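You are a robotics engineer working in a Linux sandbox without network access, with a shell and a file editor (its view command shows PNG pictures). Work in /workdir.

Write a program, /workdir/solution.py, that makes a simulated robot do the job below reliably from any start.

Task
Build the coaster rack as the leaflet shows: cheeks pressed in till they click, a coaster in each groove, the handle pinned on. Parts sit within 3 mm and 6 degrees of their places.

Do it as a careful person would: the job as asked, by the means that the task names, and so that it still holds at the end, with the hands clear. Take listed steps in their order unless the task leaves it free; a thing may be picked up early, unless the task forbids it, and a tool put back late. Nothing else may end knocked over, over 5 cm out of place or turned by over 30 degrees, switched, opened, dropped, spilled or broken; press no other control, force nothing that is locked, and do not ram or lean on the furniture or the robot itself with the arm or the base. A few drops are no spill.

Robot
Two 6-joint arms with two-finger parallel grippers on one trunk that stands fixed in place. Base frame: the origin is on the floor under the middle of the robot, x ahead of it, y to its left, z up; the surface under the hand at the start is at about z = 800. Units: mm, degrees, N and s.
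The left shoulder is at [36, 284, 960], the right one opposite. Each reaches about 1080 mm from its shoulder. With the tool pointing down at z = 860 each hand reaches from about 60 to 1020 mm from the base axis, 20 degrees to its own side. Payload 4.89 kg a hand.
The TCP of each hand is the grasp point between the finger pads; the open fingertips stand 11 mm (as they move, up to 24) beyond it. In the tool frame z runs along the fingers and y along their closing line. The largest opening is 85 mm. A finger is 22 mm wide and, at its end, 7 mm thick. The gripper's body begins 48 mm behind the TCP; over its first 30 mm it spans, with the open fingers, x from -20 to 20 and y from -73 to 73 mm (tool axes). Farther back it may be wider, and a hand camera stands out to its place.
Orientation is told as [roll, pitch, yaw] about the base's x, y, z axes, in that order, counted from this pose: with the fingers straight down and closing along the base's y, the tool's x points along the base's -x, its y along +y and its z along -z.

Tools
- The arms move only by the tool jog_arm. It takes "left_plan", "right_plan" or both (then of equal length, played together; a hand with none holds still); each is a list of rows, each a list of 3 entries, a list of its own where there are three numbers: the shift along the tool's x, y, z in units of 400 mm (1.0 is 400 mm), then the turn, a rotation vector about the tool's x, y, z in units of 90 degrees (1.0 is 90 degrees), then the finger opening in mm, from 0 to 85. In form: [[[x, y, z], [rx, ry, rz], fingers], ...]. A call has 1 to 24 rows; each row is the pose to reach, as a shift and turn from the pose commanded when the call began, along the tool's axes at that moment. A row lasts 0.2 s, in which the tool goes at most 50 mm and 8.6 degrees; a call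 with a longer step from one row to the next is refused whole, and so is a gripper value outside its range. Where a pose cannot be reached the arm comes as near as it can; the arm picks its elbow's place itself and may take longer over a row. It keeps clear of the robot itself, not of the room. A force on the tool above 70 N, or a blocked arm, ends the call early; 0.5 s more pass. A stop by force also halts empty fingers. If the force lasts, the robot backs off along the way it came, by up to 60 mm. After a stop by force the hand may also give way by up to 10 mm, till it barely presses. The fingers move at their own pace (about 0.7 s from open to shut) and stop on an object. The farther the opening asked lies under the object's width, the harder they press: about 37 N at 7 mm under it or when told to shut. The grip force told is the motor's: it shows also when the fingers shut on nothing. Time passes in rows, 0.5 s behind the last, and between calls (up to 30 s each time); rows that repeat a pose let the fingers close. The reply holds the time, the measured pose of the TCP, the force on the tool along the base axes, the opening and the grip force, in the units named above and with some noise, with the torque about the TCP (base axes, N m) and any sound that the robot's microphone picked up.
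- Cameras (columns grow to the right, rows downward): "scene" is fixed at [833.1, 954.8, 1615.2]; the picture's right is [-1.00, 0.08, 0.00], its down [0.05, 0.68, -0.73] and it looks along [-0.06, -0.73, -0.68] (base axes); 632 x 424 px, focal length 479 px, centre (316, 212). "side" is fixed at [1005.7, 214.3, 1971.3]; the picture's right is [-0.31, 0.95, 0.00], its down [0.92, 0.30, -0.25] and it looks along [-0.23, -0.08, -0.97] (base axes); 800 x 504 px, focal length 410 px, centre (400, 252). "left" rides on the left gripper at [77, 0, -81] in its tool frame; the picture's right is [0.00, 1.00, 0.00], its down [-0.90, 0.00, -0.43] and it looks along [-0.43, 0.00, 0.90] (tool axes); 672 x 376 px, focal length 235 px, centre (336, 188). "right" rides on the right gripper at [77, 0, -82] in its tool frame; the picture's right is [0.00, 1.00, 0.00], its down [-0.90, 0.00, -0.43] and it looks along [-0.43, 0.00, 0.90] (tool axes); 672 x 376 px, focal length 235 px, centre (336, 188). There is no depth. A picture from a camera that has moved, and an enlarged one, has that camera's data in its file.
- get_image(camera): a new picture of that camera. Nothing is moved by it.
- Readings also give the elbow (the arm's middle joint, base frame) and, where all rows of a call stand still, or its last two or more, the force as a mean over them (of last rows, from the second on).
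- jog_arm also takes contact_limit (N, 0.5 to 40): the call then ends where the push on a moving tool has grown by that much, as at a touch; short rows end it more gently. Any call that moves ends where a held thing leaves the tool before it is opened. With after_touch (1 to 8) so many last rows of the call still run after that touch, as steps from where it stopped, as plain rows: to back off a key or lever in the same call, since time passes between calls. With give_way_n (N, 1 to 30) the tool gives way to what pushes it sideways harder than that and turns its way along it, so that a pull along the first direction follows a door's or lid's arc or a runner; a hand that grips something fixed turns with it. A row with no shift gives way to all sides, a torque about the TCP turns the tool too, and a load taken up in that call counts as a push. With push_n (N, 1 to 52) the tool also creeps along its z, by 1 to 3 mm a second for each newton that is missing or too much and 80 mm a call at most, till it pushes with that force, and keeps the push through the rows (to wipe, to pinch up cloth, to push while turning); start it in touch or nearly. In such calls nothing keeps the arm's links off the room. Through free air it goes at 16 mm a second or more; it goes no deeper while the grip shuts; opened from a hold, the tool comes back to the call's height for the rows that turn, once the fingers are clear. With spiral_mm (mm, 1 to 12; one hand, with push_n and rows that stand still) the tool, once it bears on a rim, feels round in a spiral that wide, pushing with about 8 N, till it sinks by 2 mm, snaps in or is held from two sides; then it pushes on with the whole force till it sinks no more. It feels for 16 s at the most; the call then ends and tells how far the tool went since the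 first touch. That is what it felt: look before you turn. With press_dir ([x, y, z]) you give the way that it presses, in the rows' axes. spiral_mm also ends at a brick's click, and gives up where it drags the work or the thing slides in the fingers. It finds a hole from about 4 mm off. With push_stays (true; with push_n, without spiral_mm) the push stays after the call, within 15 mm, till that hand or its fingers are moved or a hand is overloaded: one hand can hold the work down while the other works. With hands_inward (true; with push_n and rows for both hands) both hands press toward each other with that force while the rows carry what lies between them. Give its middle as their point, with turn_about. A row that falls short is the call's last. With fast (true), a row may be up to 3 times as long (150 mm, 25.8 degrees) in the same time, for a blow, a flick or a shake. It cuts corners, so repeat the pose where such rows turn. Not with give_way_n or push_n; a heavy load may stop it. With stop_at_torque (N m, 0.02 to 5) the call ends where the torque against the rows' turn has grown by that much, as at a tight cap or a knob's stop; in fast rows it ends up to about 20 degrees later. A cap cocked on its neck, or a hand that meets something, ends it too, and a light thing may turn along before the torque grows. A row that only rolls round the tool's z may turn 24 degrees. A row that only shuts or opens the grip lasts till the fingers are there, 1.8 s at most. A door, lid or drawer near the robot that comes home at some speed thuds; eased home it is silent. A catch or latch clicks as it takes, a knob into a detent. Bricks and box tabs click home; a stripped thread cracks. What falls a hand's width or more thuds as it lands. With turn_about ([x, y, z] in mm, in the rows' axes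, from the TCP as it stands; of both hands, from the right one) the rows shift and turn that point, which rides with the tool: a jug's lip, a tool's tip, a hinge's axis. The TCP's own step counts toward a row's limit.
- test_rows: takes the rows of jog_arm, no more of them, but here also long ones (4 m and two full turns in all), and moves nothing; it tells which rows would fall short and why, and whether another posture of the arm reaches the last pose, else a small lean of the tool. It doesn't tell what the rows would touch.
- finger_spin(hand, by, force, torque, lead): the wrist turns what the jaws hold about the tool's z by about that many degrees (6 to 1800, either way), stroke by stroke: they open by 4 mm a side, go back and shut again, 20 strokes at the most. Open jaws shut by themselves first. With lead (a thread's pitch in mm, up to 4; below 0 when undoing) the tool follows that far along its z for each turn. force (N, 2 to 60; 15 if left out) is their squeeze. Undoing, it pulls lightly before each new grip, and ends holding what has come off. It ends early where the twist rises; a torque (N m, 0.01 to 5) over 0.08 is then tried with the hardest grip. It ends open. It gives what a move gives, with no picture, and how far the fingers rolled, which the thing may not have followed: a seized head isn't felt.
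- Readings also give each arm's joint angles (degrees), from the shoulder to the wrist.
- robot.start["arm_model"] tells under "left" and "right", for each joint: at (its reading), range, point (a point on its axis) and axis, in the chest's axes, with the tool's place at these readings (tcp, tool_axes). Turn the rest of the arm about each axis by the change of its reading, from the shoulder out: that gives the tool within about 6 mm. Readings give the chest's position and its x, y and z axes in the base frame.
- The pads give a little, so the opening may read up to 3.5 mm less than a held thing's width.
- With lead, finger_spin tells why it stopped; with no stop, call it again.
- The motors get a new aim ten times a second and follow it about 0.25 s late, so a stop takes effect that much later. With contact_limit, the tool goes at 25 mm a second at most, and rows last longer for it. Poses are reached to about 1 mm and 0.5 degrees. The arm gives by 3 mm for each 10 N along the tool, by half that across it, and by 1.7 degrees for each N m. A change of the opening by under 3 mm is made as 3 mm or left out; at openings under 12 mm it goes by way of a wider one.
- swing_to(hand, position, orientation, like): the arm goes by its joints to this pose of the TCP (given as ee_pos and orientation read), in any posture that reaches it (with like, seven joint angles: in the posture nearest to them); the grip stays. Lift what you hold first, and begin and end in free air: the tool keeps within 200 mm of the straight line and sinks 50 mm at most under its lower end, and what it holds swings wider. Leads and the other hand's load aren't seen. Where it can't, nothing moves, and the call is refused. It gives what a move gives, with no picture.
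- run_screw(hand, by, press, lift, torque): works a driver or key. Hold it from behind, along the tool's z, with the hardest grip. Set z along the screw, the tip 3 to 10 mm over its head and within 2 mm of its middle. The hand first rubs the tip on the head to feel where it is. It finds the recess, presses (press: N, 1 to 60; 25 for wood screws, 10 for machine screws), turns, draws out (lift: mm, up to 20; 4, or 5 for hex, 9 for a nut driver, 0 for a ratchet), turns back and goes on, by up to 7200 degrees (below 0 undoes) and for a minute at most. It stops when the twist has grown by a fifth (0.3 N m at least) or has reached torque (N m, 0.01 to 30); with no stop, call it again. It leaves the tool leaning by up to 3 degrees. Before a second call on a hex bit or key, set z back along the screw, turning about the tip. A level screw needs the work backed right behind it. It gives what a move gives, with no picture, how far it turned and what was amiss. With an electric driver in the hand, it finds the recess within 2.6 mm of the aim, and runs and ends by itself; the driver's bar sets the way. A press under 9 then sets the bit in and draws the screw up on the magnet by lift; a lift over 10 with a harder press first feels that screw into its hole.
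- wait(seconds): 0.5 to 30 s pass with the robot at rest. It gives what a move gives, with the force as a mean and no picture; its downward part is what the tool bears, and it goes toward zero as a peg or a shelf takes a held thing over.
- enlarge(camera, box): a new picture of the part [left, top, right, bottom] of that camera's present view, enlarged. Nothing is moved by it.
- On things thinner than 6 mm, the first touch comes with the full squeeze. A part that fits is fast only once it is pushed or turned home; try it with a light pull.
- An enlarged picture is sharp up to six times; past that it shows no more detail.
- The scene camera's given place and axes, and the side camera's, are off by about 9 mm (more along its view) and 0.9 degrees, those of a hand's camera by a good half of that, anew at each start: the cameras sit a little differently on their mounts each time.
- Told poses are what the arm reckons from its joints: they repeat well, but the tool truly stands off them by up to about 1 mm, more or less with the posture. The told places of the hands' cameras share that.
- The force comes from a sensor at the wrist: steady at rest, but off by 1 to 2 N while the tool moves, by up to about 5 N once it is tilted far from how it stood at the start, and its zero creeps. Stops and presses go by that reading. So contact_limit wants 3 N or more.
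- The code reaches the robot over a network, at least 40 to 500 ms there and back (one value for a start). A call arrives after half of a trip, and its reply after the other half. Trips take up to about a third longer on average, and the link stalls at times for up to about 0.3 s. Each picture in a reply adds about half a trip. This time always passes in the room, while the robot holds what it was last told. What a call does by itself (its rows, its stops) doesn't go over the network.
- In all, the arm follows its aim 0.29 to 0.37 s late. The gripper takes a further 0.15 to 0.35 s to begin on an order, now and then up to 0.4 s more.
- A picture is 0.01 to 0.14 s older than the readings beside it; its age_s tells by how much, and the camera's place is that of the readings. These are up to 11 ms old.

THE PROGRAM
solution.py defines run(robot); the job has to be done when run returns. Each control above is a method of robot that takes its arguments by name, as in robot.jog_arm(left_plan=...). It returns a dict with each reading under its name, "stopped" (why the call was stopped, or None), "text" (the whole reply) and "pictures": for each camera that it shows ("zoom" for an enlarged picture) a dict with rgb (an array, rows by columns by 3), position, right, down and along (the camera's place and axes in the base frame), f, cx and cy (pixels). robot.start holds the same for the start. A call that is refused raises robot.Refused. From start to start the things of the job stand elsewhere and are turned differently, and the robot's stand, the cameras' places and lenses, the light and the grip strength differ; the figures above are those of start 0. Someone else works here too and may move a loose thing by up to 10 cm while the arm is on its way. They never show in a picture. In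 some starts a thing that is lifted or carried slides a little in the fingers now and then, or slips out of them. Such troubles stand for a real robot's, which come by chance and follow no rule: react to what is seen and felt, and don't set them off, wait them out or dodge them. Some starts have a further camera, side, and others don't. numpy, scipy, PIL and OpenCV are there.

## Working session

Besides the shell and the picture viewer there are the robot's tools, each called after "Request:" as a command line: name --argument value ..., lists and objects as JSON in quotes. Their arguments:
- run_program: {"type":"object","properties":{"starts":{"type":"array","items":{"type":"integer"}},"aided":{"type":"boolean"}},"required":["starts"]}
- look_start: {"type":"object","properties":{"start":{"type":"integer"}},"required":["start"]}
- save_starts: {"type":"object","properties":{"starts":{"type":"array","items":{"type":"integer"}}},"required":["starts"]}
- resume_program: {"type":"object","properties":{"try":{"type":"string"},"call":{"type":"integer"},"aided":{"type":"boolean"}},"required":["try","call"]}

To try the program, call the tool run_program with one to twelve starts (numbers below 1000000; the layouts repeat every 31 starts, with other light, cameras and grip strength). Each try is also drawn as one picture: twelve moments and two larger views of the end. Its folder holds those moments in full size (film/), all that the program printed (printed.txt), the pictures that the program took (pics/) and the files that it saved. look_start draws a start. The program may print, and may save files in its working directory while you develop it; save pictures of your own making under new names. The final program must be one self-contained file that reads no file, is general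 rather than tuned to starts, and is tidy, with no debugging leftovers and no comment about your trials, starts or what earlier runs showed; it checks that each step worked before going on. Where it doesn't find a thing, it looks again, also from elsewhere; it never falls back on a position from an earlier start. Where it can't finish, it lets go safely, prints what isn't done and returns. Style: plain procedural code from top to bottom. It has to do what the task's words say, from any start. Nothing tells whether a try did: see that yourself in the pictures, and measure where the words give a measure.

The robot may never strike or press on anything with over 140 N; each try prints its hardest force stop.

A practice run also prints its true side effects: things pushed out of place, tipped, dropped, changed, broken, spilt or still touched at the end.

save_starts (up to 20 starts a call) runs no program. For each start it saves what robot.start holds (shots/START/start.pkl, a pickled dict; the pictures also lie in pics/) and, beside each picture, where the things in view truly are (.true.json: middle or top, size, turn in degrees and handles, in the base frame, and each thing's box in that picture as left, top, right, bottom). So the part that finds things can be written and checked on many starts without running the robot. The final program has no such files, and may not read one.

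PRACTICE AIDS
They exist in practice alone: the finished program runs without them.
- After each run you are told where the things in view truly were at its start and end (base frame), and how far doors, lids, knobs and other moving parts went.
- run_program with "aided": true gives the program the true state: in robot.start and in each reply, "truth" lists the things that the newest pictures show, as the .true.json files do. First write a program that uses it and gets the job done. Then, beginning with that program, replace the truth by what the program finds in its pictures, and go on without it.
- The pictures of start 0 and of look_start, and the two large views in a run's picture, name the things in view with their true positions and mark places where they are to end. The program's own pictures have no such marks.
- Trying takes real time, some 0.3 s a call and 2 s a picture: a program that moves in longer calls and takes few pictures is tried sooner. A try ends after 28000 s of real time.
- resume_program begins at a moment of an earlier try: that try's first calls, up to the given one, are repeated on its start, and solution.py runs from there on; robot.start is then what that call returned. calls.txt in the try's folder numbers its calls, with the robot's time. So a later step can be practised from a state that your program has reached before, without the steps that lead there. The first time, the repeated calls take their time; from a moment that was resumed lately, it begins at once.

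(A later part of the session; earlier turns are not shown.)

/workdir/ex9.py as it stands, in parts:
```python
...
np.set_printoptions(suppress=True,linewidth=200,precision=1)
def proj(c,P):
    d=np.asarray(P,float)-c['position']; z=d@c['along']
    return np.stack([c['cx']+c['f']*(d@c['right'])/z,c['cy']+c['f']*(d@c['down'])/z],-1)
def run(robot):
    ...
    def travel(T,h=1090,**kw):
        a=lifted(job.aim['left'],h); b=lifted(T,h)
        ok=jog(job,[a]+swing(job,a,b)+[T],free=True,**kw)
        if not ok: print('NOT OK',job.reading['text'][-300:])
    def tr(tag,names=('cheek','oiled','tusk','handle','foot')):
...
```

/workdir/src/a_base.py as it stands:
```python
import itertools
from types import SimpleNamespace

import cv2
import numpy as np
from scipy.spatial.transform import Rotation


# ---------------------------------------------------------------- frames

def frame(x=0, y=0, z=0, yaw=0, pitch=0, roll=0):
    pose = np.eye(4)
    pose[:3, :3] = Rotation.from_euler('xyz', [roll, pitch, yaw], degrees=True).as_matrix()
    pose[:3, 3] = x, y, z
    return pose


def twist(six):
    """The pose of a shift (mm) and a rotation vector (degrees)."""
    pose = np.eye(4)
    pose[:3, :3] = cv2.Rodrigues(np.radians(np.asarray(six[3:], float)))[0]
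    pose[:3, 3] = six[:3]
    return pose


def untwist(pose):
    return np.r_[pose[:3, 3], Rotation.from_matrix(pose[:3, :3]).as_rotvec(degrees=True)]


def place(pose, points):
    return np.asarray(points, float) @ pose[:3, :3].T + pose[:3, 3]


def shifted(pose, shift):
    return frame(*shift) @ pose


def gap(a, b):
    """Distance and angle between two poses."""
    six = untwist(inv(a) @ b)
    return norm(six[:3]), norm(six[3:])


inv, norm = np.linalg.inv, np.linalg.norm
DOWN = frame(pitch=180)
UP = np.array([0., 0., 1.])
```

View /workdir/view/a.png

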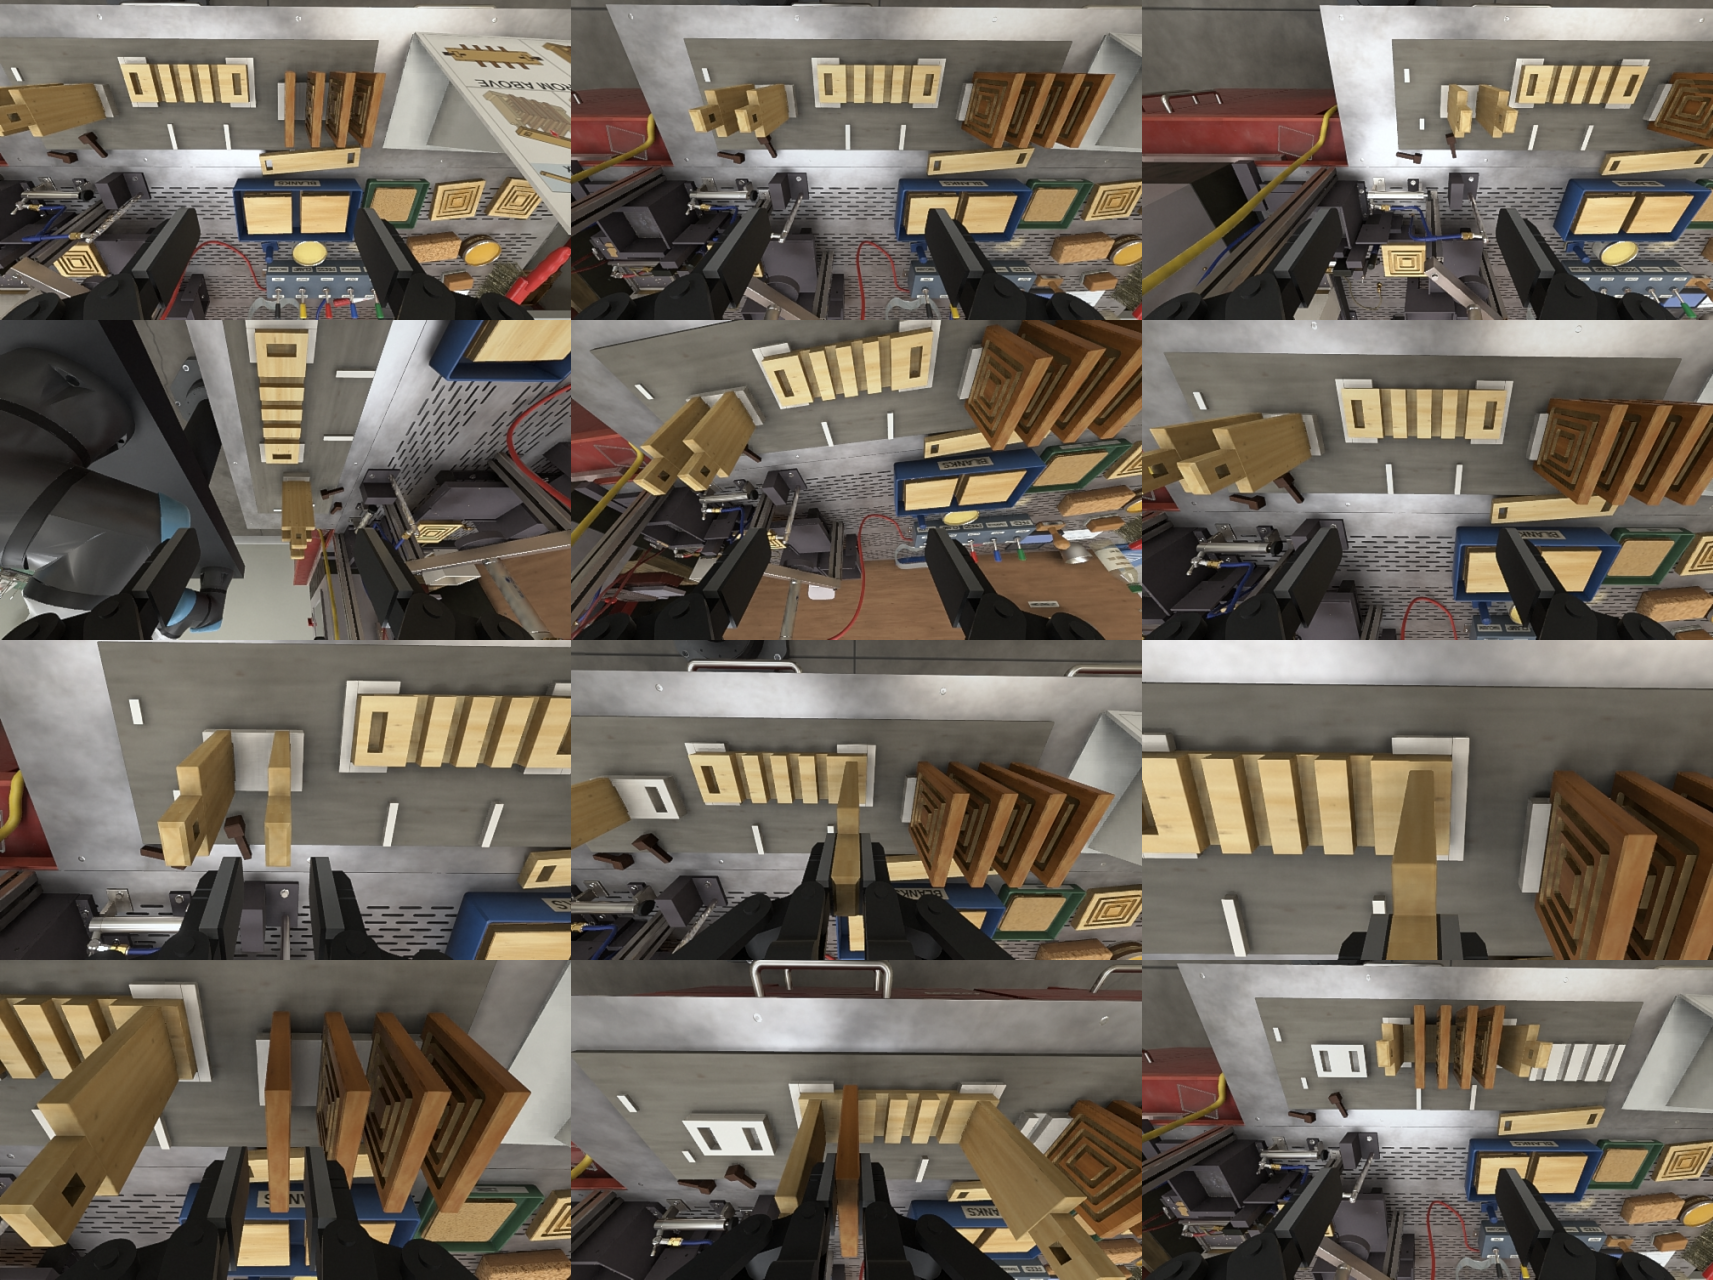

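```bash
cd /workdir; python - <<'E'
s=open('ex9.py').read()
s=s.replace("def proj(","import builtins\nLOG=open('log.txt','w')\ndef print(*a):\n    builtins.print(*a,file=LOG,flush=True)\n    if a[0] in('NOT OK','LOST'): builtins.print(*a)\ndef proj(")
s=s.replace("job.reading['text'][-300:]","job.reading['t'],[(k,v) for k,v in job.reading.items() if k.startswith(('left hand','right hand','stopped'))]")
open('ex9.py','w').write(s)
E
cat src/a_base.py src/b_arm.py ex9.py > solution.py
```

```text
(no output)
```

Request:
run_program --starts '[31,33,35,39,42,44,46,49,51,52,55,61]' --aided true

```text
start 31: the program ran to its end; ended at 105 s after 68 calls; force stops 0; side effects: none; picture: runs/015_start31/film.png
truly, at the start (base frame, mm): oiled coaster middle [876.0, 176.0, 859.0], turned -135.0 degrees; oiled coaster middle [851.0, 151.0, 859.0], turned -135.0 degrees; oiled coaster middle [825.0, 125.0, 859.0], turned -135.0 degrees; oiled coaster middle [800.0, 100.0, 859.0], turned -135.0 degrees; tusk pin middle [426.0, -183.0, 813.0], turned -166.0 degrees; tusk pin middle [450.0, -310.0, 807.0], turned 141.0 degrees; rack handle middle [631.0, -222.0, 812.0], turned 56.0 degrees; rack cheek middle [576.0, -124.0, 884.0], turned -135.0 degrees; rack cheek middle [542.0, -158.0, 884.0], turned -135.0 degrees; rack foot middle [666.0, 6.0, 819.0], turned -135.0 degrees; clamp pad middle [631.0, -326.0, 830.0], slid to -0.0 (shut 0.0, open 30.0); rack kit board middle [686.0, -14.0, 811.0], turned -135.0 degrees; press platen middle [783.0, -349.0, 946.0], slid to -0.0 (shut 0.0, open 70.0); black suction head middle [607.0, -529.0, 885.0], turned -135.0 degrees
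truly, at the end (base frame, mm): oiled coaster middle [876.0, 176.0, 859.0], turned -135.0 degrees; oiled coaster middle [851.0, 151.0, 859.0], turned -135.0 degrees; oiled coaster middle [809.0, 143.0, 859.0], turned -135.0 degrees; oiled coaster middle [634.0, -26.0, 864.0], turned -135.0 degrees; tusk pin middle [426.0, -183.0, 813.0], turned -166.0 degrees; tusk pin middle [450.0, -310.0, 807.0], turned 141.0 degrees; rack handle middle [631.0, -222.0, 812.0], turned 56.0 degrees; rack cheek middle [722.0, 62.0, 890.0], turned -135.0 degrees; rack cheek middle [611.0, -50.0, 890.0], turned -135.0 degrees; clamp pad middle [631.0, -326.0, 830.0], slid to -0.0 (shut 0.0, open 30.0); press platen middle [783.0, -349.0, 946.0], slid to -0.0 (shut 0.0, open 70.0); rack foot middle [667.0, 6.0, 819.0], turned -135.0 degrees; grooved pine coaster middle [711.0, -448.0, 864.0], turned -135.0 degrees; black suction head middle [607.0, -529.0, 885.0], turned -135.0 degrees; rack kit board middle [686.0, -14.0, 811.0], turned -135.0 degrees; transfer pusher middle [645.0, -530.0, 873.0], slid to -0.0 (shut 0.0, open 122.0)
truly, parts that move: clamp pad slides from 0 (shut) to 30 (open) mm: -0 at the start, -0 to -0 on the way, -0 at the end; press platen slides from 0 (shut) to 70 (open) mm: -0 at the start, -0 to -0 on the way, -0 at the end; transfer pusher slides from 0 (shut) to 122 (open) mm: -0 at the start, -0 to -0 on the way, -0 at the end; fittings drawer slides from 0 (shut) to 340 (open) mm: 0 at the start, 0 to 0 on the way, 0 at the end
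LOST 96.8 coas [-269, 0, 59] 0/0; coas [-233, 0, 59] 0/0; coas [-198, -24, 59] 0/0; coas [45, -28, 64] 0/0; pin [303, -64, 13] -31/12; pin [376, 42, 7] -84/7; hand [186, 108, 12] -169/9; chee [-79, -28, 90] 0/0; chee [79, -28, 90] 0/0; foot [-1, -28, 19] 0/0

start 33: the program ran to its end; ended at 151 s after 92 calls; force stops 0; side effects: none; picture: runs/015_start33/film.png
truly, at the start (base frame, mm): oiled coaster middle [876.0, 105.0, 859.0], turned -135.0 degrees; oiled coaster middle [851.0, 80.0, 859.0], turned -135.0 degrees; oiled coaster middle [825.0, 54.0, 859.0], turned -135.0 degrees; oiled coaster middle [800.0, 29.0, 859.0], turned -135.0 degrees; tusk pin middle [401.0, -240.0, 812.0], turned 12.0 degrees; tusk pin middle [536.0, -318.0, 817.0], turned -111.0 degrees; rack handle middle [607.0, -21.0, 813.0], turned -138.0 degrees; rack cheek middle [576.0, -195.0, 884.0], turned -135.0 degrees; rack cheek middle [542.0, -229.0, 884.0], turned -135.0 degrees; clamp pad middle [631.0, -397.0, 830.0], slid to -0.0 (shut 0.0, open 30.0); press platen middle [783.0, -420.0, 946.0], slid to -0.0 (shut 0.0, open 70.0); rack foot middle [666.0, -65.0, 819.0], turned -135.0 degrees; rack kit board middle [686.0, -85.0, 811.0], turned -135.0 degrees; black suction head middle [607.0, -600.0, 885.0], turned -135.0 degrees; grooved pine coaster middle [711.0, -519.0, 864.0], turned -135.0 degrees
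truly, at the end (base frame, mm): oiled coaster middle [698.0, -33.0, 864.0], turned -135.0 degrees; oiled coaster middle [676.0, -54.0, 864.0], turned -135.0 degrees; oiled coaster middle [656.0, -76.0, 864.0], turned -135.0 degrees; oiled coaster middle [635.0, -98.0, 864.0], turned -135.0 degrees; tusk pin middle [401.0, -240.0, 812.0], turned 12.0 degrees; tusk pin middle [536.0, -318.0, 817.0], turned -111.0 degrees; rack handle middle [607.0, -21.0, 813.0], turned -138.0 degrees; rack cheek middle [722.0, -9.0, 890.0], turned -135.0 degrees; rack cheek middle [610.0, -121.0, 890.0], turned -135.0 degrees; clamp pad middle [631.0, -397.0, 830.0], slid to -0.0 (shut 0.0, open 30.0); press platen middle [783.0, -420.0, 946.0], slid to -0.0 (shut 0.0, open 70.0); rack foot middle [666.0, -65.0, 819.0], turned -135.0 degrees; rack kit board middle [686.0, -85.0, 811.0], turned -135.0 degrees; grooved pine coaster middle [711.0, -519.0, 864.0], turned -135.0 degrees; black suction head middle [607.0, -600.0, 885.0], turned -135.0 degrees; cork scrap middle [509.0, -633.0, 879.0], turned -135.0 degrees
truly, parts that move: clamp pad slides from 0 (shut) to 30 (open) mm: -0 at the start, -0 to -0 on the way, -0 at the end; press platen slides from 0 (shut) to 70 (open) mm: -0 at the start, -0 to -0 on the way, -0 at the end; transfer pusher slides from 0 (shut) to 122 (open) mm: -0 at the start, -0 to -0 on the way, -0 at the end; fittings drawer slides from 0 (shut) to 340 (open) mm: 0 at the start, 0 to 0 on the way, 0 at the end

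start 35: the program ran to its end; ended at 195 s after 92 calls; force stops 0; side effects: none; picture: runs/015_start35/film.png
truly, at the start (base frame, mm): oiled coaster middle [947.0, 247.0, 859.0], turned -135.0 degrees; oiled coaster middle [921.0, 222.0, 859.0], turned -135.0 degrees; oiled coaster middle [896.0, 196.0, 859.0], turned -135.0 degrees; oiled coaster middle [870.0, 171.0, 859.0], turned -135.0 degrees; tusk pin middle [479.0, -44.0, 807.0], turned -107.0 degrees; tusk pin middle [641.0, -208.0, 811.0], turned -11.0 degrees; rack handle middle [812.0, -6.0, 822.0], turned -154.0 degrees; rack cheek middle [646.0, -54.0, 884.0], turned -135.0 degrees; rack cheek middle [612.0, -88.0, 884.0], turned -135.0 degrees; clamp pad middle [702.0, -255.0, 830.0], slid to -0.0 (shut 0.0, open 30.0); rack foot middle [737.0, 77.0, 819.0], turned -135.0 degrees; clear acrylic offcut middle [453.0, -387.0, 755.0], turned -153.0 degrees; short grey plastic strip middle [496.0, -451.0, 808.0], turned -135.0 degrees; cork scrap middle [580.0, -491.0, 879.0], turned -135.0 degrees; rack kit board middle [757.0, 57.0, 811.0], turned -135.0 degrees
truly, at the end (base frame, mm): oiled coaster middle [768.0, 108.0, 864.0], turned -135.0 degrees; oiled coaster middle [748.0, 87.0, 864.0], turned -135.0 degrees; oiled coaster middle [726.0, 66.0, 864.0], turned -135.0 degrees; oiled coaster middle [706.0, 44.0, 864.0], turned -135.0 degrees; tusk pin middle [479.0, -44.0, 807.0], turned -107.0 degrees; tusk pin middle [641.0, -208.0, 811.0], turned -11.0 degrees; rack handle middle [813.0, -6.0, 822.0], turned -154.0 degrees; rack cheek middle [793.0, 132.0, 890.0], turned -135.0 degrees; rack cheek middle [681.0, 20.0, 890.0], turned -135.0 degrees;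 clamp pad middle [702.0, -255.0, 830.0], slid to -0.0 (shut 0.0, open 30.0); press platen middle [854.0, -278.0, 946.0], slid to -0.0 (shut 0.0, open 70.0); rack foot middle [737.0, 76.0, 819.0], turned -135.0 degrees; grooved pine coaster middle [781.0, -377.0, 864.0], turned -135.0 degrees; black suction head middle [677.0, -458.0, 885.0], turned -135.0 degrees; rack kit board middle [757.0, 57.0, 811.0], turned -135.0 degrees; transfer pusher middle [716.0, -459.0, 873.0], slid to -0.0 (shut 0.0, open 122.0)
truly, parts that move: clamp pad slides from 0 (shut) to 30 (open) mm: -0 at the start, -0 to -0 on the way, -0 at the end; press platen slides from 0 (shut) to 70 (open) mm: -0 at the start, -0 to -0 on the way, -0 at the end; transfer pusher slides from 0 (shut) to 122 (open) mm: -0 at the start, -0 to -0 on the way, -0 at the end; fittings drawer slides from 0 (shut) to 340 (open) mm: 0 at the start, 0 to 0 on the way, 0 at the end

start 39: the program ran to its end; ended at 172 s after 92 calls; force stops 0; side effects: none; picture: runs/015_start39/film.png
truly, at the start (base frame, mm): oiled coaster middle [445.0, 694.0, 859.0], turned -90.0 degrees; oiled coaster middle [445.0, 658.0, 859.0], turned -90.0 degrees; oiled coaster middle [445.0, 622.0, 859.0], turned -90.0 degrees; oiled coaster middle [445.0, 586.0, 859.0], turned -90.0 degrees; tusk pin middle [526.0, 218.0, 815.0], turned -172.0 degrees; tusk pin middle [544.0, 153.0, 812.0], turned 34.0 degrees; rack handle middle [551.0, 367.0, 816.0], turned -105.0 degrees; rack cheek middle [445.0, 269.0, 884.0], turned -90.0 degrees; rack cheek middle [445.0, 221.0, 884.0], turned -90.0 degrees; clamp pad middle [627.0, 166.0, 830.0], slid to -0.0 (shut 0.0, open 30.0); rack foot middle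 [417.0, 425.0, 819.0], turned -90.0 degrees; rack kit board middle [445.0, 425.0, 811.0], turned -90.0 degrees; cork scrap middle [707.0, -87.0, 879.0], turned -90.0 degrees; black suction head middle [753.0, 5.0, 885.0], turned -90.0 degrees; short grey plastic strip middle [620.0, -118.0, 808.0], turned -90.0 degrees; cork scrap middle [727.0, -89.0, 879.0], turned -90.0 degrees
truly, at the end (base frame, mm): oiled coaster middle [417.0, 470.0, 864.0], turned -90.0 degrees; oiled coaster middle [417.0, 440.0, 864.0], turned -90.0 degrees; oiled coaster middle [418.0, 410.0, 864.0], turned -90.0 degrees; oiled coaster middle [418.0, 380.0, 864.0], turned -90.0 degrees; tusk pin middle [526.0, 218.0, 815.0], turned -172.0 degrees; tusk pin middle [544.0, 153.0, 812.0], turned 34.0 degrees; rack handle middle [552.0, 367.0, 816.0], turned -105.0 degrees; rack cheek middle [417.0, 504.0, 890.0], turned -90.0 degrees; rack cheek middle [417.0, 346.0, 890.0], turned -90.0 degrees; clamp pad middle [627.0, 166.0, 830.0], slid to -0.0 (shut 0.0, open 30.0); press platen middle [751.0, 257.0, 946.0], slid to -0.0 (shut 0.0, open 70.0); rack foot middle [417.0, 425.0, 819.0], turned -90.0 degrees; grooved pine coaster middle [769.0, 136.0, 864.0], turned -90.0 degrees; black suction head middle [753.0, 5.0, 885.0], turned -90.0 degrees; rack kit board middle [445.0, 425.0, 811.0], turned -90.0 degrees; transfer pusher middle [781.0, 31.0, 873.0], slid to -0.0 (shut 0.0, open 122.0)
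truly, parts that move: clamp pad slides from 0 (shut) to 30 (open) mm: -0 at the start, -0 to -0 on the way, -0 at the end; press platen slides from 0 (shut) to 70 (open) mm: -0 at the start, -0 to -0 on the way, -0 at the end; transfer pusher slides from 0 (shut) to 122 (open) mm: -0 at the start, -0 to -0 on the way, -0 at the end; fittings drawer slides from 0 (shut) to 340 (open) mm: 0 at the start, 0 to 0 on the way, 0 at the end

start 42: the program ran to its end; ended at 159 s after 92 calls; force stops 0; side effects: none; picture: runs/015_start42/film.png
truly, at the start (base frame, mm): oiled coaster middle [445.0, 794.0, 859.0], turned -90.0 degrees; oiled coaster middle [445.0, 758.0, 859.0], turned -90.0 degrees; oiled coaster middle [445.0, 722.0, 859.0], turned -90.0 degrees; oiled coaster middle [445.0, 686.0, 859.0], turned -90.0 degrees; tusk pin middle [375.0, 374.0, 816.0], turned -3.0 degrees; tusk pin middle [524.0, 206.0, 811.0], turned 104.0 degrees; rack handle middle [505.0, 570.0, 822.0], turned 86.0 degrees; rack cheek middle [445.0, 369.0, 884.0], turned -90.0 degrees; rack cheek middle [445.0, 321.0, 884.0], turned -90.0 degrees; short grey plastic strip middle [620.0, -18.0, 808.0], turned -90.0 degrees; cork scrap middle [708.0, 12.0, 879.0], turned -90.0 degrees; long grey plastic bar middle [620.0, -81.0, 809.0], turned -90.0 degrees; cork scrap middle [728.0, 11.0, 879.0], turned -90.0 degrees; grey plastic plate middle [656.0, -20.0, 807.0], turned -90.0 degrees; clear acrylic offcut middle [544.0, -4.0, 755.0], turned -108.0 degrees; black suction head middle [753.0, 105.0, 885.0], turned -90.0 degrees
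truly, at the end (base frame, mm): oiled coaster middle [418.0, 570.0, 864.0], turned -90.0 degrees; oiled coaster middle [418.0, 540.0, 864.0], turned -90.0 degrees; oiled coaster middle [418.0, 510.0, 864.0], turned -90.0 degrees; oiled coaster middle [418.0, 480.0, 864.0], turned -90.0 degrees; tusk pin middle [375.0, 374.0, 816.0], turned -3.0 degrees; tusk pin middle [524.0, 206.0, 811.0], turned 104.0 degrees; rack handle middle [505.0, 570.0, 822.0], turned 86.0 degrees; rack cheek middle [417.0, 604.0, 890.0], turned -90.0 degrees; rack cheek middle [417.0, 446.0, 890.0], turned -90.0 degrees; clamp pad middle [627.0, 266.0, 830.0], slid to -0.0 (shut 0.0, open 30.0); press platen middle [751.0, 357.0, 946.0], slid to -0.0 (shut 0.0, open 70.0); rack foot middle [417.0, 525.0, 819.0], turned -90.0 degrees; grooved pine coaster middle [769.0, 235.0, 864.0], turned -90.0 degrees; rack kit board middle [445.0, 525.0, 811.0], turned -90.0 degrees; black suction head middle [753.0, 105.0, 885.0], turned -90.0 degrees; transfer pusher middle [781.0, 131.0, 873.0], slid to -0.0 (shut 0.0, open 122.0)
truly, parts that move: press platen slides from 0 (shut) to 70 (open) mm: -0 at the start, -0 to -0 on the way, -0 at the end; clamp pad slides from 0 (shut) to 30 (open) mm: -0 at the start, -0 to -0 on the way, -0 at the end; transfer pusher slides from 0 (shut) to 122 (open) mm: -0 at the start, -0 to -0 on the way, -0 at the end; fittings drawer slides from 0 (shut) to 340 (open) mm: 0 at the start, 0 to 0 on the way, 0 at the end

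start 44: the program ran to its end; ended at 126 s after 78 calls; force stops 0; side effects: cr coaster1 on the floor; picture: runs/015_start44/film.png
truly, at the start (base frame, mm): oiled coaster middle [911.0, 212.0, 859.0], turned -135.0 degrees; oiled coaster middle [886.0, 186.0, 859.0], turned -135.0 degrees; oiled coaster middle [861.0, 161.0, 859.0], turned -135.0 degrees; oiled coaster middle [835.0, 135.0, 859.0], turned -135.0 degrees; tusk pin middle [616.0, 45.0, 815.0], turned -108.0 degrees; tusk pin middle [495.0, -207.0, 811.0], turned 55.0 degrees; rack handle middle [735.0, -116.0, 814.0], turned 44.0 degrees; rack cheek middle [611.0, -89.0, 884.0], turned -135.0 degrees; rack cheek middle [577.0, -123.0, 884.0], turned -135.0 degrees; clamp pad middle [667.0, -291.0, 830.0], slid to -0.0 (shut 0.0, open 30.0); rack foot middle [701.0, 41.0, 819.0], turned -135.0 degrees; rack kit board middle [721.0, 21.0, 811.0], turned -135.0 degrees; press platen middle [819.0, -314.0, 946.0], slid to -0.0 (shut 0.0, open 70.0); clear acrylic offcut middle [417.0, -423.0, 755.0], turned -153.0 degrees; short grey plastic strip middle [461.0, -486.0, 808.0], turned -135.0 degrees; black suction head middle [642.0, -494.0, 885.0], turned -135.0 degrees
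truly, at the end (base frame, mm): oiled coaster middle [911.0, 212.0, 859.0], turned -135.0 degrees; oiled coaster middle [272.0, 955.0, 6.0], turned 138.0 degrees; oiled coaster middle [691.0, 31.0, 864.0], turned -135.0 degrees; oiled coaster middle [670.0, 9.0, 864.0], turned -135.0 degrees; tusk pin middle [616.0, 45.0, 815.0], turned -108.0 degrees; tusk pin middle [495.0, -207.0, 811.0], turned 55.0 degrees; rack handle middle [736.0, -116.0, 814.0], turned 44.0 degrees; rack cheek middle [758.0, 97.0, 890.0], turned -135.0 degrees; rack cheek middle [646.0, -14.0, 890.0], turned -135.0 degrees; clamp pad middle [667.0, -291.0, 830.0], slid to -0.0 (shut 0.0, open 30.0); press platen middle [819.0, -314.0, 946.0], slid to -0.0 (shut 0.0, open 70.0); rack foot middle [702.0, 41.0, 819.0], turned -135.0 degrees; grooved pine coaster middle [746.0, -413.0, 864.0], turned -135.0 degrees; black suction head middle [642.0, -494.0, 885.0], turned -135.0 degrees; rack kit board middle [721.0, 21.0, 811.0], turned -135.0 degrees; transfer pusher middle [681.0, -494.0, 873.0], slid to -0.0 (shut 0.0, open 122.0)
truly, parts that move: clamp pad slides from 0 (shut) to 30 (open) mm: -0 at the start, -0 to -0 on the way, -0 at the end; press platen slides from 0 (shut) to 70 (open) mm: -0 at the start, -0 to -0 on the way, -0 at the end; transfer pusher slides from 0 (shut) to 122 (open) mm: -0 at the start, -0 to -0 on the way, -0 at the end; fittings drawer slides from 0 (shut) to 340 (open) mm: 0 at the start, 0 to 0 on the way, 0 at the end
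LOST 117.4 coas [-269, -1, 59] 0/0; coas [-119, -231, -64] 7/167; coas [15, -28, 64] 0/0; coas [45, -27, 64] 0/0; pin [58, -91, 15] 27/10; pin [321, 2, 11] -170/17; hand [87, 108, 14] 179/23; chee [-79, -27, 90] 0/0; chee [78, -28, 90] 0/0; foot [0, -27, 19] 0/0

start 46: the program ran to its end; ended at 119 s after 68 calls; force stops 0; side effects: none; picture: runs/015_start46/film.png
truly, at the start (base frame, mm): oiled coaster middle [876.0, 176.0, 859.0], turned -135.0 degrees; oiled coaster middle [851.0, 151.0, 859.0], turned -135.0 degrees; oiled coaster middle [825.0, 125.0, 859.0], turned -135.0 degrees; oiled coaster middle [800.0, 100.0, 859.0], turned -135.0 degrees; tusk pin middle [422.0, -135.0, 811.0], turned -164.0 degrees; tusk pin middle [573.0, -326.0, 807.0], turned 120.0 degrees; rack handle middle [723.0, -119.0, 816.0], turned -135.0 degrees; rack cheek middle [576.0, -124.0, 884.0], turned -135.0 degrees; rack cheek middle [542.0, -158.0, 884.0], turned -135.0 degrees; rack foot middle [666.0, 6.0, 819.0], turned -135.0 degrees; clamp pad middle [631.0, -326.0, 830.0], slid to -0.0 (shut 0.0, open 30.0); rack kit board middle [686.0, -14.0, 811.0], turned -135.0 degrees; black suction head middle [607.0, -529.0, 885.0], turned -135.0 degrees; press platen middle [784.0, -349.0, 946.0], slid to -0.0 (shut 0.0, open 70.0); cork scrap middle [509.0, -562.0, 879.0], turned -135.0 degrees
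truly, at the end (base frame, mm): oiled coaster middle [876.0, 176.0, 859.0], turned -135.0 degrees; oiled coaster middle [851.0, 151.0, 859.0], turned -135.0 degrees; oiled coaster middle [813.0, 137.0, 859.0], turned -135.0 degrees; oiled coaster middle [635.0, -26.0, 864.0], turned -135.0 degrees; tusk pin middle [422.0, -135.0, 811.0], turned -163.0 degrees; tusk pin middle [573.0, -326.0, 807.0], turned 120.0 degrees; rack handle middle [723.0, -119.0, 816.0], turned -135.0 degrees; rack cheek middle [722.0, 61.0, 890.0], turned -135.0 degrees; rack cheek middle [610.0, -50.0, 890.0], turned -135.0 degrees; clamp pad middle [631.0, -326.0, 830.0], slid to -0.0 (shut 0.0, open 30.0); press platen middle [784.0, -349.0, 946.0], slid to -0.0 (shut 0.0, open 70.0); rack foot middle [666.0, 6.0, 819.0], turned -135.0 degrees; grooved pine coaster middle [711.0, -448.0, 864.0], turned -135.0 degrees; black suction head middle [607.0, -529.0, 885.0], turned -135.0 degrees; rack kit board middle [686.0, -14.0, 811.0], turned -135.0 degrees; transfer pusher middle [645.0, -530.0, 873.0], slid to -0.0 (shut 0.0, open 122.0)
truly, parts that move: clamp pad slides from 0 (shut) to 30 (open) mm: -0 at the start, -0 to -0 on the way, -0 at the end; press platen slides from 0 (shut) to 70 (open) mm: -0 at the start, -0 to -0 on the way, -0 at the end; transfer pusher slides from 0 (shut) to 122 (open) mm: -0 at the start, -0 to -0 on the way, -0 at the end; fittings drawer slides from 0 (shut) to 340 (open) mm: 0 at the start, 0 to 0 on the way, 0 at the end
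LOST 109.3 coas [-269, 0, 59] 0/0; coas [-233, 0, 59] 0/0; coas [-196, -17, 59] 0/0; coas [45, -28, 64] 0/0; pin [272, -101, 11] -28/90; pin [301, 141, 7] -105/7; hand [48, 100, 16] 0/30; chee [-78, -28, 90] 0/0; chee [79, -28, 90] 0/0; foot [0, -28, 19] 0/0

start 49: the program ran to its end; ended at 196 s after 92 calls; force stops 0; side effects: none; picture: runs/015_start49/film.png
truly, at the start (base frame, mm): oiled coaster middle [395.0, 744.0, 859.0], turned -90.0 degrees; oiled coaster middle [395.0, 708.0, 859.0], turned -90.0 degrees; oiled coaster middle [395.0, 672.0, 859.0], turned -90.0 degrees; oiled coaster middle [395.0, 636.0, 859.0], turned -90.0 degrees; tusk pin middle [465.0, 261.0, 816.0], turned 37.0 degrees; tusk pin middle [489.0, 170.0, 809.0], turned 41.0 degrees; rack handle middle [459.0, 475.0, 822.0], turned -90.0 degrees; rack cheek middle [395.0, 319.0, 884.0], turned -90.0 degrees; rack cheek middle [395.0, 271.0, 884.0], turned -90.0 degrees; coaster rack leaflet middle [414.0, 1043.0, 933.0], turned -89.0 degrees; cork scrap middle [657.0, -37.0, 879.0], turned -90.0 degrees; short grey plastic strip middle [570.0, -68.0, 808.0], turned -90.0 degrees; clear acrylic offcut middle [494.0, -54.0, 755.0], turned -108.0 degrees; cork scrap middle [677.0, -39.0, 879.0], turned -90.0 degrees; clamp pad middle [577.0, 216.0, 830.0], slid to -0.0 (shut 0.0, open 30.0); grey plastic plate middle [606.0, -69.0, 807.0], turned -90.0 degrees
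truly, at the end (base frame, mm): oiled coaster middle [367.0, 520.0, 864.0], turned -90.0 degrees; oiled coaster middle [367.0, 490.0, 864.0], turned -90.0 degrees; oiled coaster middle [367.0, 460.0, 864.0], turned -90.0 degrees; oiled coaster middle [367.0, 430.0, 864.0], turned -90.0 degrees; tusk pin middle [465.0, 261.0, 816.0], turned 37.0 degrees; tusk pin middle [489.0, 170.0, 809.0], turned 42.0 degrees; rack handle middle [459.0, 475.0, 822.0], turned -90.0 degrees; rack cheek middle [367.0, 554.0, 890.0], turned -90.0 degrees; rack cheek middle [367.0, 396.0, 890.0], turned -90.0 degrees; clamp pad middle [577.0, 216.0, 830.0], slid to -0.0 (shut 0.0, open 30.0); press platen middle [701.0, 307.0, 946.0], slid to -0.0 (shut 0.0, open 70.0); rack foot middle [367.0, 475.0, 819.0], turned -90.0 degrees; grooved pine coaster middle [719.0, 186.0, 864.0], turned -90.0 degrees; black suction head middle [703.0, 55.0, 885.0], turned -90.0 degrees; rack kit board middle [395.0, 475.0, 811.0], turned -90.0 degrees; transfer pusher middle [731.0, 81.0, 873.0], slid to -0.0 (shut 0.0, open 122.0)
truly, parts that move: clamp pad slides from 0 (shut) to 30 (open) mm: -0 at the start, -0 to -0 on the way, -0 at the end; press platen slides from 0 (shut) to 70 (open) mm: -0 at the start, -0 to -0 on the way, -0 at the end; transfer pusher slides from 0 (shut) to 122 (open) mm: -0 at the start, -0 to -0 on the way, -0 at the end; fittings drawer slides from 0 (shut) to 340 (open) mm: 0 at the start, 0 to 0 on the way, 0 at the end

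start 51: the program ran to its end; ended at 161 s after 92 calls; force stops 0; side effects: none; picture: runs/015_start51/film.png
truly, at the start (base frame, mm): oiled coaster middle [445.0, 744.0, 859.0], turned -90.0 degrees; oiled coaster middle [445.0, 708.0, 859.0], turned -90.0 degrees; oiled coaster middle [445.0, 672.0, 859.0], turned -90.0 degrees; oiled coaster middle [445.0, 636.0, 859.0], turned -90.0 degrees; tusk pin middle [335.0, 277.0, 807.0], turned -89.0 degrees; tusk pin middle [482.0, 119.0, 807.0], turned -32.0 degrees; rack handle middle [544.0, 390.0, 817.0], turned -111.0 degrees; rack cheek middle [445.0, 319.0, 884.0], turned -90.0 degrees; rack cheek middle [445.0, 271.0, 884.0], turned -90.0 degrees; rack foot middle [417.0, 475.0, 819.0], turned -90.0 degrees; rack kit board middle [445.0, 475.0, 811.0], turned -90.0 degrees; short grey plastic strip middle [620.0, -68.0, 808.0], turned -90.0 degrees; clamp pad middle [627.0, 216.0, 830.0], slid to -0.0 (shut 0.0, open 30.0); cork scrap middle [727.0, -39.0, 879.0], turned -90.0 degrees; black suction head middle [753.0, 55.0, 885.0], turned -90.0 degrees; clear acrylic offcut middle [544.0, -54.0, 755.0], turned -108.0 degrees
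truly, at the end (base frame, mm): oiled coaster middle [417.0, 520.0, 864.0], turned -90.0 degrees; oiled coaster middle [418.0, 490.0, 864.0], turned -90.0 degrees; oiled coaster middle [417.0, 460.0, 864.0], turned -90.0 degrees; oiled coaster middle [418.0, 430.0, 864.0], turned -90.0 degrees; tusk pin middle [335.0, 277.0, 807.0], turned -89.0 degrees; tusk pin middle [482.0, 119.0, 807.0], turned -32.0 degrees; rack handle middle [544.0, 390.0, 817.0], turned -111.0 degrees; rack cheek middle [417.0, 554.0, 890.0], turned -90.0 degrees; rack cheek middle [417.0, 396.0, 890.0], turned -90.0 degrees; clamp pad middle [627.0, 216.0, 830.0], slid to -0.0 (shut 0.0, open 30.0); press platen middle [751.0, 307.0, 946.0], slid to -0.0 (shut 0.0, open 70.0); rack foot middle [417.0, 475.0, 819.0], turned -90.0 degrees; grooved pine coaster middle [769.0, 185.0, 864.0], turned -90.0 degrees; rack kit board middle [445.0, 475.0, 811.0], turned -90.0 degrees; black suction head middle [753.0, 55.0, 885.0], turned -90.0 degrees; transfer pusher middle [781.0, 81.0, 873.0], slid to -0.0 (shut 0.0, open 122.0)
truly, parts that move: clamp pad slides from 0 (shut) to 30 (open) mm: -0 at the start, -0 to -0 on the way, -0 at the end; fittings drawer slides from 0 (shut) to 340 (open) mm: 0 at the start, 0 to 0 on the way, 0 at the end; press platen slides from 0 (shut) to 70 (open) mm: -0 at the start, -0 to -0 on the way, -0 at the end; transfer pusher slides from 0 (shut) to 122 (open) mm: -0 at the start, -0 to -0 on the way, -0 at the end

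start 52: the program ran to its end; ended at 161 s after 92 calls; force stops 0; side effects: none; picture: runs/015_start52/film.png
truly, at the start (base frame, mm): oiled coaster middle [445.0, 794.0, 859.0], turned -90.0 degrees; oiled coaster middle [445.0, 758.0, 859.0], turned -90.0 degrees; oiled coaster middle [445.0, 722.0, 859.0], turned -90.0 degrees; oiled coaster middle [445.0, 686.0, 859.0], turned -90.0 degrees; tusk pin middle [334.0, 378.0, 811.0], turned 39.0 degrees; tusk pin middle [456.0, 174.0, 807.0], turned -27.0 degrees; rack handle middle [510.0, 322.0, 817.0], turned -89.0 degrees; rack cheek middle [445.0, 369.0, 884.0], turned -90.0 degrees; rack cheek middle [445.0, 321.0, 884.0], turned -90.0 degrees; rack foot middle [417.0, 525.0, 819.0], turned -90.0 degrees; cork scrap middle [708.0, 12.0, 879.0], turned -90.0 degrees; short grey plastic strip middle [620.0, -18.0, 808.0], turned -90.0 degrees; rack kit board middle [445.0, 525.0, 811.0], turned -90.0 degrees; cork scrap middle [728.0, 11.0, 879.0], turned -90.0 degrees; long grey plastic bar middle [620.0, -81.0, 809.0], turned -90.0 degrees; grey plastic plate middle [656.0, -20.0, 807.0], turned -90.0 degrees
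truly, at the end (base frame, mm): oiled coaster middle [417.0, 570.0, 864.0], turned -90.0 degrees; oiled coaster middle [417.0, 540.0, 864.0], turned -90.0 degrees; oiled coaster middle [417.0, 510.0, 864.0], turned -90.0 degrees; oiled coaster middle [418.0, 480.0, 864.0], turned -90.0 degrees; tusk pin middle [334.0, 378.0, 811.0], turned 39.0 degrees; tusk pin middle [456.0, 174.0, 807.0], turned -27.0 degrees; rack handle middle [510.0, 322.0, 817.0], turned -89.0 degrees; rack cheek middle [417.0, 604.0, 890.0], turned -90.0 degrees; rack cheek middle [417.0, 446.0, 890.0], turned -90.0 degrees; clamp pad middle [627.0, 266.0, 830.0], slid to -0.0 (shut 0.0, open 30.0); press platen middle [751.0, 357.0, 946.0], slid to -0.0 (shut 0.0, open 70.0); rack foot middle [417.0, 525.0, 819.0], turned -90.0 degrees; grooved pine coaster middle [769.0, 235.0, 864.0], turned -90.0 degrees; rack kit board middle [445.0, 525.0, 811.0], turned -90.0 degrees; black suction head middle [753.0, 105.0, 885.0], turned -90.0 degrees; transfer pusher middle [781.0, 131.0, 873.0], slid to -0.0 (shut 0.0, open 122.0)
truly, parts that move: press platen slides from 0 (shut) to 70 (open) mm: -0 at the start, -0 to -0 on the way, -0 at the end; clamp pad slides from 0 (shut) to 30 (open) mm: -0 at the start, -0 to -0 on the way, -0 at the end; transfer pusher slides from 0 (shut) to 122 (open) mm: -0 at the start, -0 to -0 on the way, -0 at the end; fittings drawer slides from 0 (shut) to 340 (open) mm: 0 at the start, 0 to 0 on the way, 0 at the end

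start 55: the program ran to its end; ended at 91 s after 58 calls; force stops 0; side effects: cr coaster3 on the floor; picture: runs/015_start55/film.png
truly, at the start (base frame, mm): oiled coaster middle [445.0, 794.0, 859.0], turned -90.0 degrees; oiled coaster middle [445.0, 758.0, 859.0], turned -90.0 degrees; oiled coaster middle [445.0, 722.0, 859.0], turned -90.0 degrees; oiled coaster middle [445.0, 686.0, 859.0], turned -90.0 degrees; tusk pin middle [329.0, 432.0, 807.0], turned 91.0 degrees; tusk pin middle [561.0, 237.0, 807.0], turned -123.0 degrees; rack handle middle [557.0, 387.0, 812.0], turned -97.0 degrees; rack cheek middle [445.0, 369.0, 884.0], turned -90.0 degrees; rack cheek middle [445.0, 321.0, 884.0], turned -90.0 degrees; cork scrap middle [707.0, 13.0, 879.0], turned -90.0 degrees; short grey plastic strip middle [620.0, -18.0, 808.0], turned -90.0 degrees; cork scrap middle [727.0, 11.0, 879.0], turned -90.0 degrees; black suction head middle [753.0, 105.0, 885.0], turned -90.0 degrees; clear acrylic offcut middle [544.0, -4.0, 755.0], turned -108.0 degrees; grey plastic plate middle [656.0, -19.0, 807.0], turned -90.0 degrees; long grey plastic bar middle [620.0, -81.0, 809.0], turned -90.0 degrees
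truly, at the end (base frame, mm): oiled coaster middle [445.0, 794.0, 859.0], turned -90.0 degrees; oiled coaster middle [445.0, 758.0, 859.0], turned -90.0 degrees; oiled coaster middle [445.0, 722.0, 859.0], turned -90.0 degrees; oiled coaster middle [609.0, 673.0, 47.0], turned -89.0 degrees; tusk pin middle [329.0, 432.0, 807.0], turned 91.0 degrees; tusk pin middle [561.0, 237.0, 807.0], turned -123.0 degrees; rack handle middle [557.0, 387.0, 812.0], turned -97.0 degrees; rack cheek middle [418.0, 604.0, 890.0], turned -90.0 degrees; rack cheek middle [417.0, 446.0, 890.0], turned -90.0 degrees; clamp pad middle [627.0, 266.0, 830.0], slid to -0.0 (shut 0.0, open 30.0); press platen middle [751.0, 357.0, 946.0], slid to -0.0 (shut 0.0, open 70.0); rack foot middle [417.0, 525.0, 819.0], turned -90.0 degrees; grooved pine coaster middle [769.0, 236.0, 864.0], turned -90.0 degrees; black suction head middle [753.0, 105.0, 885.0], turned -90.0 degrees; rack kit board middle [445.0, 525.0, 811.0], turned -90.0 degrees; transfer pusher middle [781.0, 131.0, 873.0], slid to -0.0 (shut 0.0, open 122.0)
truly, parts that move: press platen slides from 0 (shut) to 70 (open) mm: -0 at the start, -0 to -0 on the way, -0 at the end; clamp pad slides from 0 (shut) to 30 (open) mm: -0 at the start, -0 to -0 on the way, -0 at the end; transfer pusher slides from 0 (shut) to 122 (open) mm: -0 at the start, -0 to -0 on the way, -0 at the end; fittings drawer slides from 0 (shut) to 340 (open) mm: 0 at the start, 0 to 0 on the way, 0 at the end
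LOST 81.5 coas [-269, 0, 59] 0/0; coas [-233, 0, 59] 0/0; coas [-197, 0, 59] 0/0; coas [-133, -218, -41] 0/154; pin [93, -116, 7] -179/90; pin [288, 116, 7] -33/90; hand [138, 112, 12] -7/10; chee [-79, -27, 90] 0/0; chee [79, -28, 90] 0/0; foot [0, -28, 19] 0/0

start 61: the program ran to its end; ended at 151 s after 92 calls; force stops 0; side effects: none; picture: runs/015_start61/film.png
truly, at the start (base frame, mm): oiled coaster middle [445.0, 744.0, 859.0], turned -90.0 degrees; oiled coaster middle [445.0, 708.0, 859.0], turned -90.0 degrees; oiled coaster middle [445.0, 672.0, 859.0], turned -90.0 degrees; oiled coaster middle [445.0, 636.0, 859.0], turned -90.0 degrees; tusk pin middle [425.0, 199.0, 816.0], turned -116.0 degrees; tusk pin middle [451.0, 123.0, 807.0], turned -51.0 degrees; rack handle middle [547.0, 514.0, 815.0], turned -90.0 degrees; rack cheek middle [445.0, 319.0, 884.0], turned -90.0 degrees; rack cheek middle [445.0, 271.0, 884.0], turned -90.0 degrees; rack foot middle [417.0, 475.0, 819.0], turned -90.0 degrees; rack kit board middle [445.0, 475.0, 811.0], turned -90.0 degrees; cork scrap middle [707.0, -37.0, 879.0], turned -90.0 degrees; black suction head middle [753.0, 55.0, 885.0], turned -90.0 degrees; cork scrap middle [727.0, -39.0, 879.0], turned -90.0 degrees; clamp pad middle [627.0, 216.0, 830.0], slid to -0.0 (shut 0.0, open 30.0); short grey plastic strip middle [620.0, -68.0, 808.0], turned -90.0 degrees
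truly, at the end (base frame, mm): oiled coaster middle [417.0, 521.0, 864.0], turned -90.0 degrees; oiled coaster middle [418.0, 491.0, 864.0], turned -90.0 degrees; oiled coaster middle [418.0, 460.0, 864.0], turned -90.0 degrees; oiled coaster middle [418.0, 430.0, 864.0], turned -90.0 degrees; tusk pin middle [425.0, 199.0, 816.0], turned -116.0 degrees; tusk pin middle [451.0, 123.0, 807.0], turned -51.0 degrees; rack handle middle [547.0, 514.0, 815.0], turned -90.0 degrees; rack cheek middle [417.0, 554.0, 890.0], turned -90.0 degrees; rack cheek middle [417.0, 396.0, 890.0], turned -90.0 degrees; clamp pad middle [627.0, 216.0, 830.0], slid to -0.0 (shut 0.0, open 30.0); press platen middle [751.0, 307.0, 946.0], slid to -0.0 (shut 0.0, open 70.0); rack foot middle [417.0, 475.0, 819.0], turned -90.0 degrees; grooved pine coaster middle [769.0, 186.0, 864.0], turned -90.0 degrees; black suction head middle [753.0, 55.0, 885.0], turned -90.0 degrees; rack kit board middle [445.0, 475.0, 811.0], turned -90.0 degrees; transfer pusher middle [781.0, 81.0, 873.0], slid to -0.0 (shut 0.0, open 122.0)
truly, parts that move: clamp pad slides from 0 (shut) to 30 (open) mm: -0 at the start, -0 to -0 on the way, -0 at the end; press platen slides from 0 (shut) to 70 (open) mm: -0 at the start, -0 to -0 on the way, -0 at the end; transfer pusher slides from 0 (shut) to 122 (open) mm: -0 at the start, -0 to -0 on the way, -0 at the end; fittings drawer slides from 0 (shut) to 340 (open) mm: 0 at the start, 0 to 0 on the way, 0 at the end
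```

```bash
cd /workdir; for s in 31 44 46 55; do echo == $s; grep -v "^start\|^end" runs/015_start$s/log.txt | tail -5 | cut -c1-170; done; for s in runs/01[45]_start*; do echo $s $(grep -h "^grip" $s/log.txt 2>/dev/null| head -1 | sed 's/.*\] //') $(grep -h "^touch\|^press" $s/log.txt 2>/dev/null| sed 's/^\(.\)[a-z]* [0-9.]* \[.* \([0-9.]\+\) *\] [0-9.]* [0-9.]* \(snap\)\?.*/\1\2\3/'); done; grep -h "^end\|^LOST" runs/015*/log.txt | grep -o "chee.*" | head -0
```

```text
== 31
above 83.1 [ 44.7 -63.9 133.7] 12.0 43.1  
touch 85.8 [ 45.2 -63.9 113.8] 12.0 42.5  stopped in row 9 (left hand): the force on the tool changed by as much as was asked; the commanded pose now lies on the 
grip 95.4 [-196.9  -36.2  108.9] 12.0 43.1  
above 96.8 [-196.2  -36.1  203.9] 0.0 34.7  stopped in row 5 (left hand): the held thing left the tool; the commanded pose is now the measured one
LOST 96.8 coas [-269, 0, 59] 0/0; coas [-233, 0, 59] 0/0; coas [-198, -24, 59] 0/0; coas [45, -28, 64] 0/0; pin [303, -64, 13] -31/12; pin [376, 42, 7] -84/7; hand [186, 
== 44
above 100.8 [ 15.1 -63.5 133.6] 12.0 24.8  
touch 103.4 [ 14.7 -63.8 113.4] 12.0 24.2  stopped in row 9 (left hand): the force on the tool changed by as much as was asked; the commanded pose now lies on the 
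grip 113.9 [-233.2  -36.2  108.9] 12.0 24.7  
above 117.4 [-68.6 -56.9 273.8] 0.0 19.7 thud stopped in row 14 (left hand): the held thing left the tool; the commanded pose is now the measured one
LOST 117.4 coas [-269, -1, 59] 0/0; coas [-119, -231, -64] 7/167; coas [15, -28, 64] 0/0; coas [45, -27, 64] 0/0; pin [58, -91, 15] 27/10; pin [321, 2, 11] -170/17; hand 
== 46
above 93.3 [ 45.1 -63.7 133.5] 12.1 40.1  
touch 96.6 [ 44.9 -63.2 114. ] 12.1 40.8  stopped in row 9 (left hand): the force on the tool changed by as much as was asked; the commanded pose now lies on the 
grip 107.7 [-196.7  -35.4  108.4] 12.1 41.1  
above 109.3 [-196.5  -35.4  203.3] 0.0 33.4  stopped in row 5 (left hand): the held thing left the tool; the commanded pose is now the measured one
LOST 109.3 coas [-269, 0, 59] 0/0; coas [-233, 0, 59] 0/0; coas [-196, -17, 59] 0/0; coas [45, -28, 64] 0/0; pin [272, -101, 11] -28/90; pin [301, 141, 7] -105/7; hand [4
== 55
touch 62.3 [ 79.2 -27.4 159. ] 12.0 38.4  stopped in row 5 (left hand): the force on the tool changed by as much as was asked; the commanded pose now lies on the 
press 67.6 [ 79.3 -27.8 149.3] 12.0 38.8 snap 
grip 78.8 [-161.   -36.3  108.2] 12.0 39.0  
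above 81.5 [-85.8 -46.1 273.3] 0.0 29.8 thud stopped in row 11 (left hand): the held thing left the tool; the commanded pose is now the measured one
LOST 81.5 coas [-269, 0, 59] 0/0; coas [-233, 0, 59] 0/0; coas [-197, 0, 59] 0/0; coas [-133, -218, -41] 0/154; pin [93, -116, 7] -179/90; pin [288, 116, 7] -33/90; hand 
runs/014_start32
runs/014_start34
runs/014_start36
runs/015_start31 12.0 42.8 t158.4 p149.1snap t158.5 p149.1snap t113.8
runs/015_start33 12.1 26.1 t150.6 p148.7snap t159.2 p148.7snap t114. t114.1 t113.8 t113.5
runs/015_start35 12.0 39.7 t150.3 p149.snap t150.4 p149.1snap t113.6 t113.3 t113.4 t113.6
runs/015_start39 12.1 23.7 t150.9 p147.8snap t150.2 p147.snap t112.9 t113.1 t113.9 t112.9
runs/015_start42 12.0 21.5 t150.1 p146.3snap t149.7 p146.2snap t113.2 t113.5 t113.4 t113.6
runs/015_start44 12.0 24.9 t150.1 p148.4snap t150.3 p148.9snap t113.9 t113.4
runs/015_start46 12.1 41.2 t149.9 p148.5snap t150.2 p148.7snap t114.
runs/015_start49 12.0 25.6 t149.8 p146.2snap t159.3 p145.9snap t113.7 t113.7 t113.5 t113.
runs/015_start51 12.0 29.7 t158.2 p148.8snap t160.6 p148.snap t113.7 t112.9 t113. t113.4
runs/015_start52 12.2 42.7 t150.2 p148.9snap t150.4 p148.8snap t113.2 t113.1 t113.2 t113.4
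runs/015_start55 12.0 38.8 t150.2 p148.9snap t159. p149.3snap
runs/015_start61 12.0 32.6 t149.8 p148.4snap t159.7 p149.6snap t113.6 t113.4 t113.8 t113.2
```

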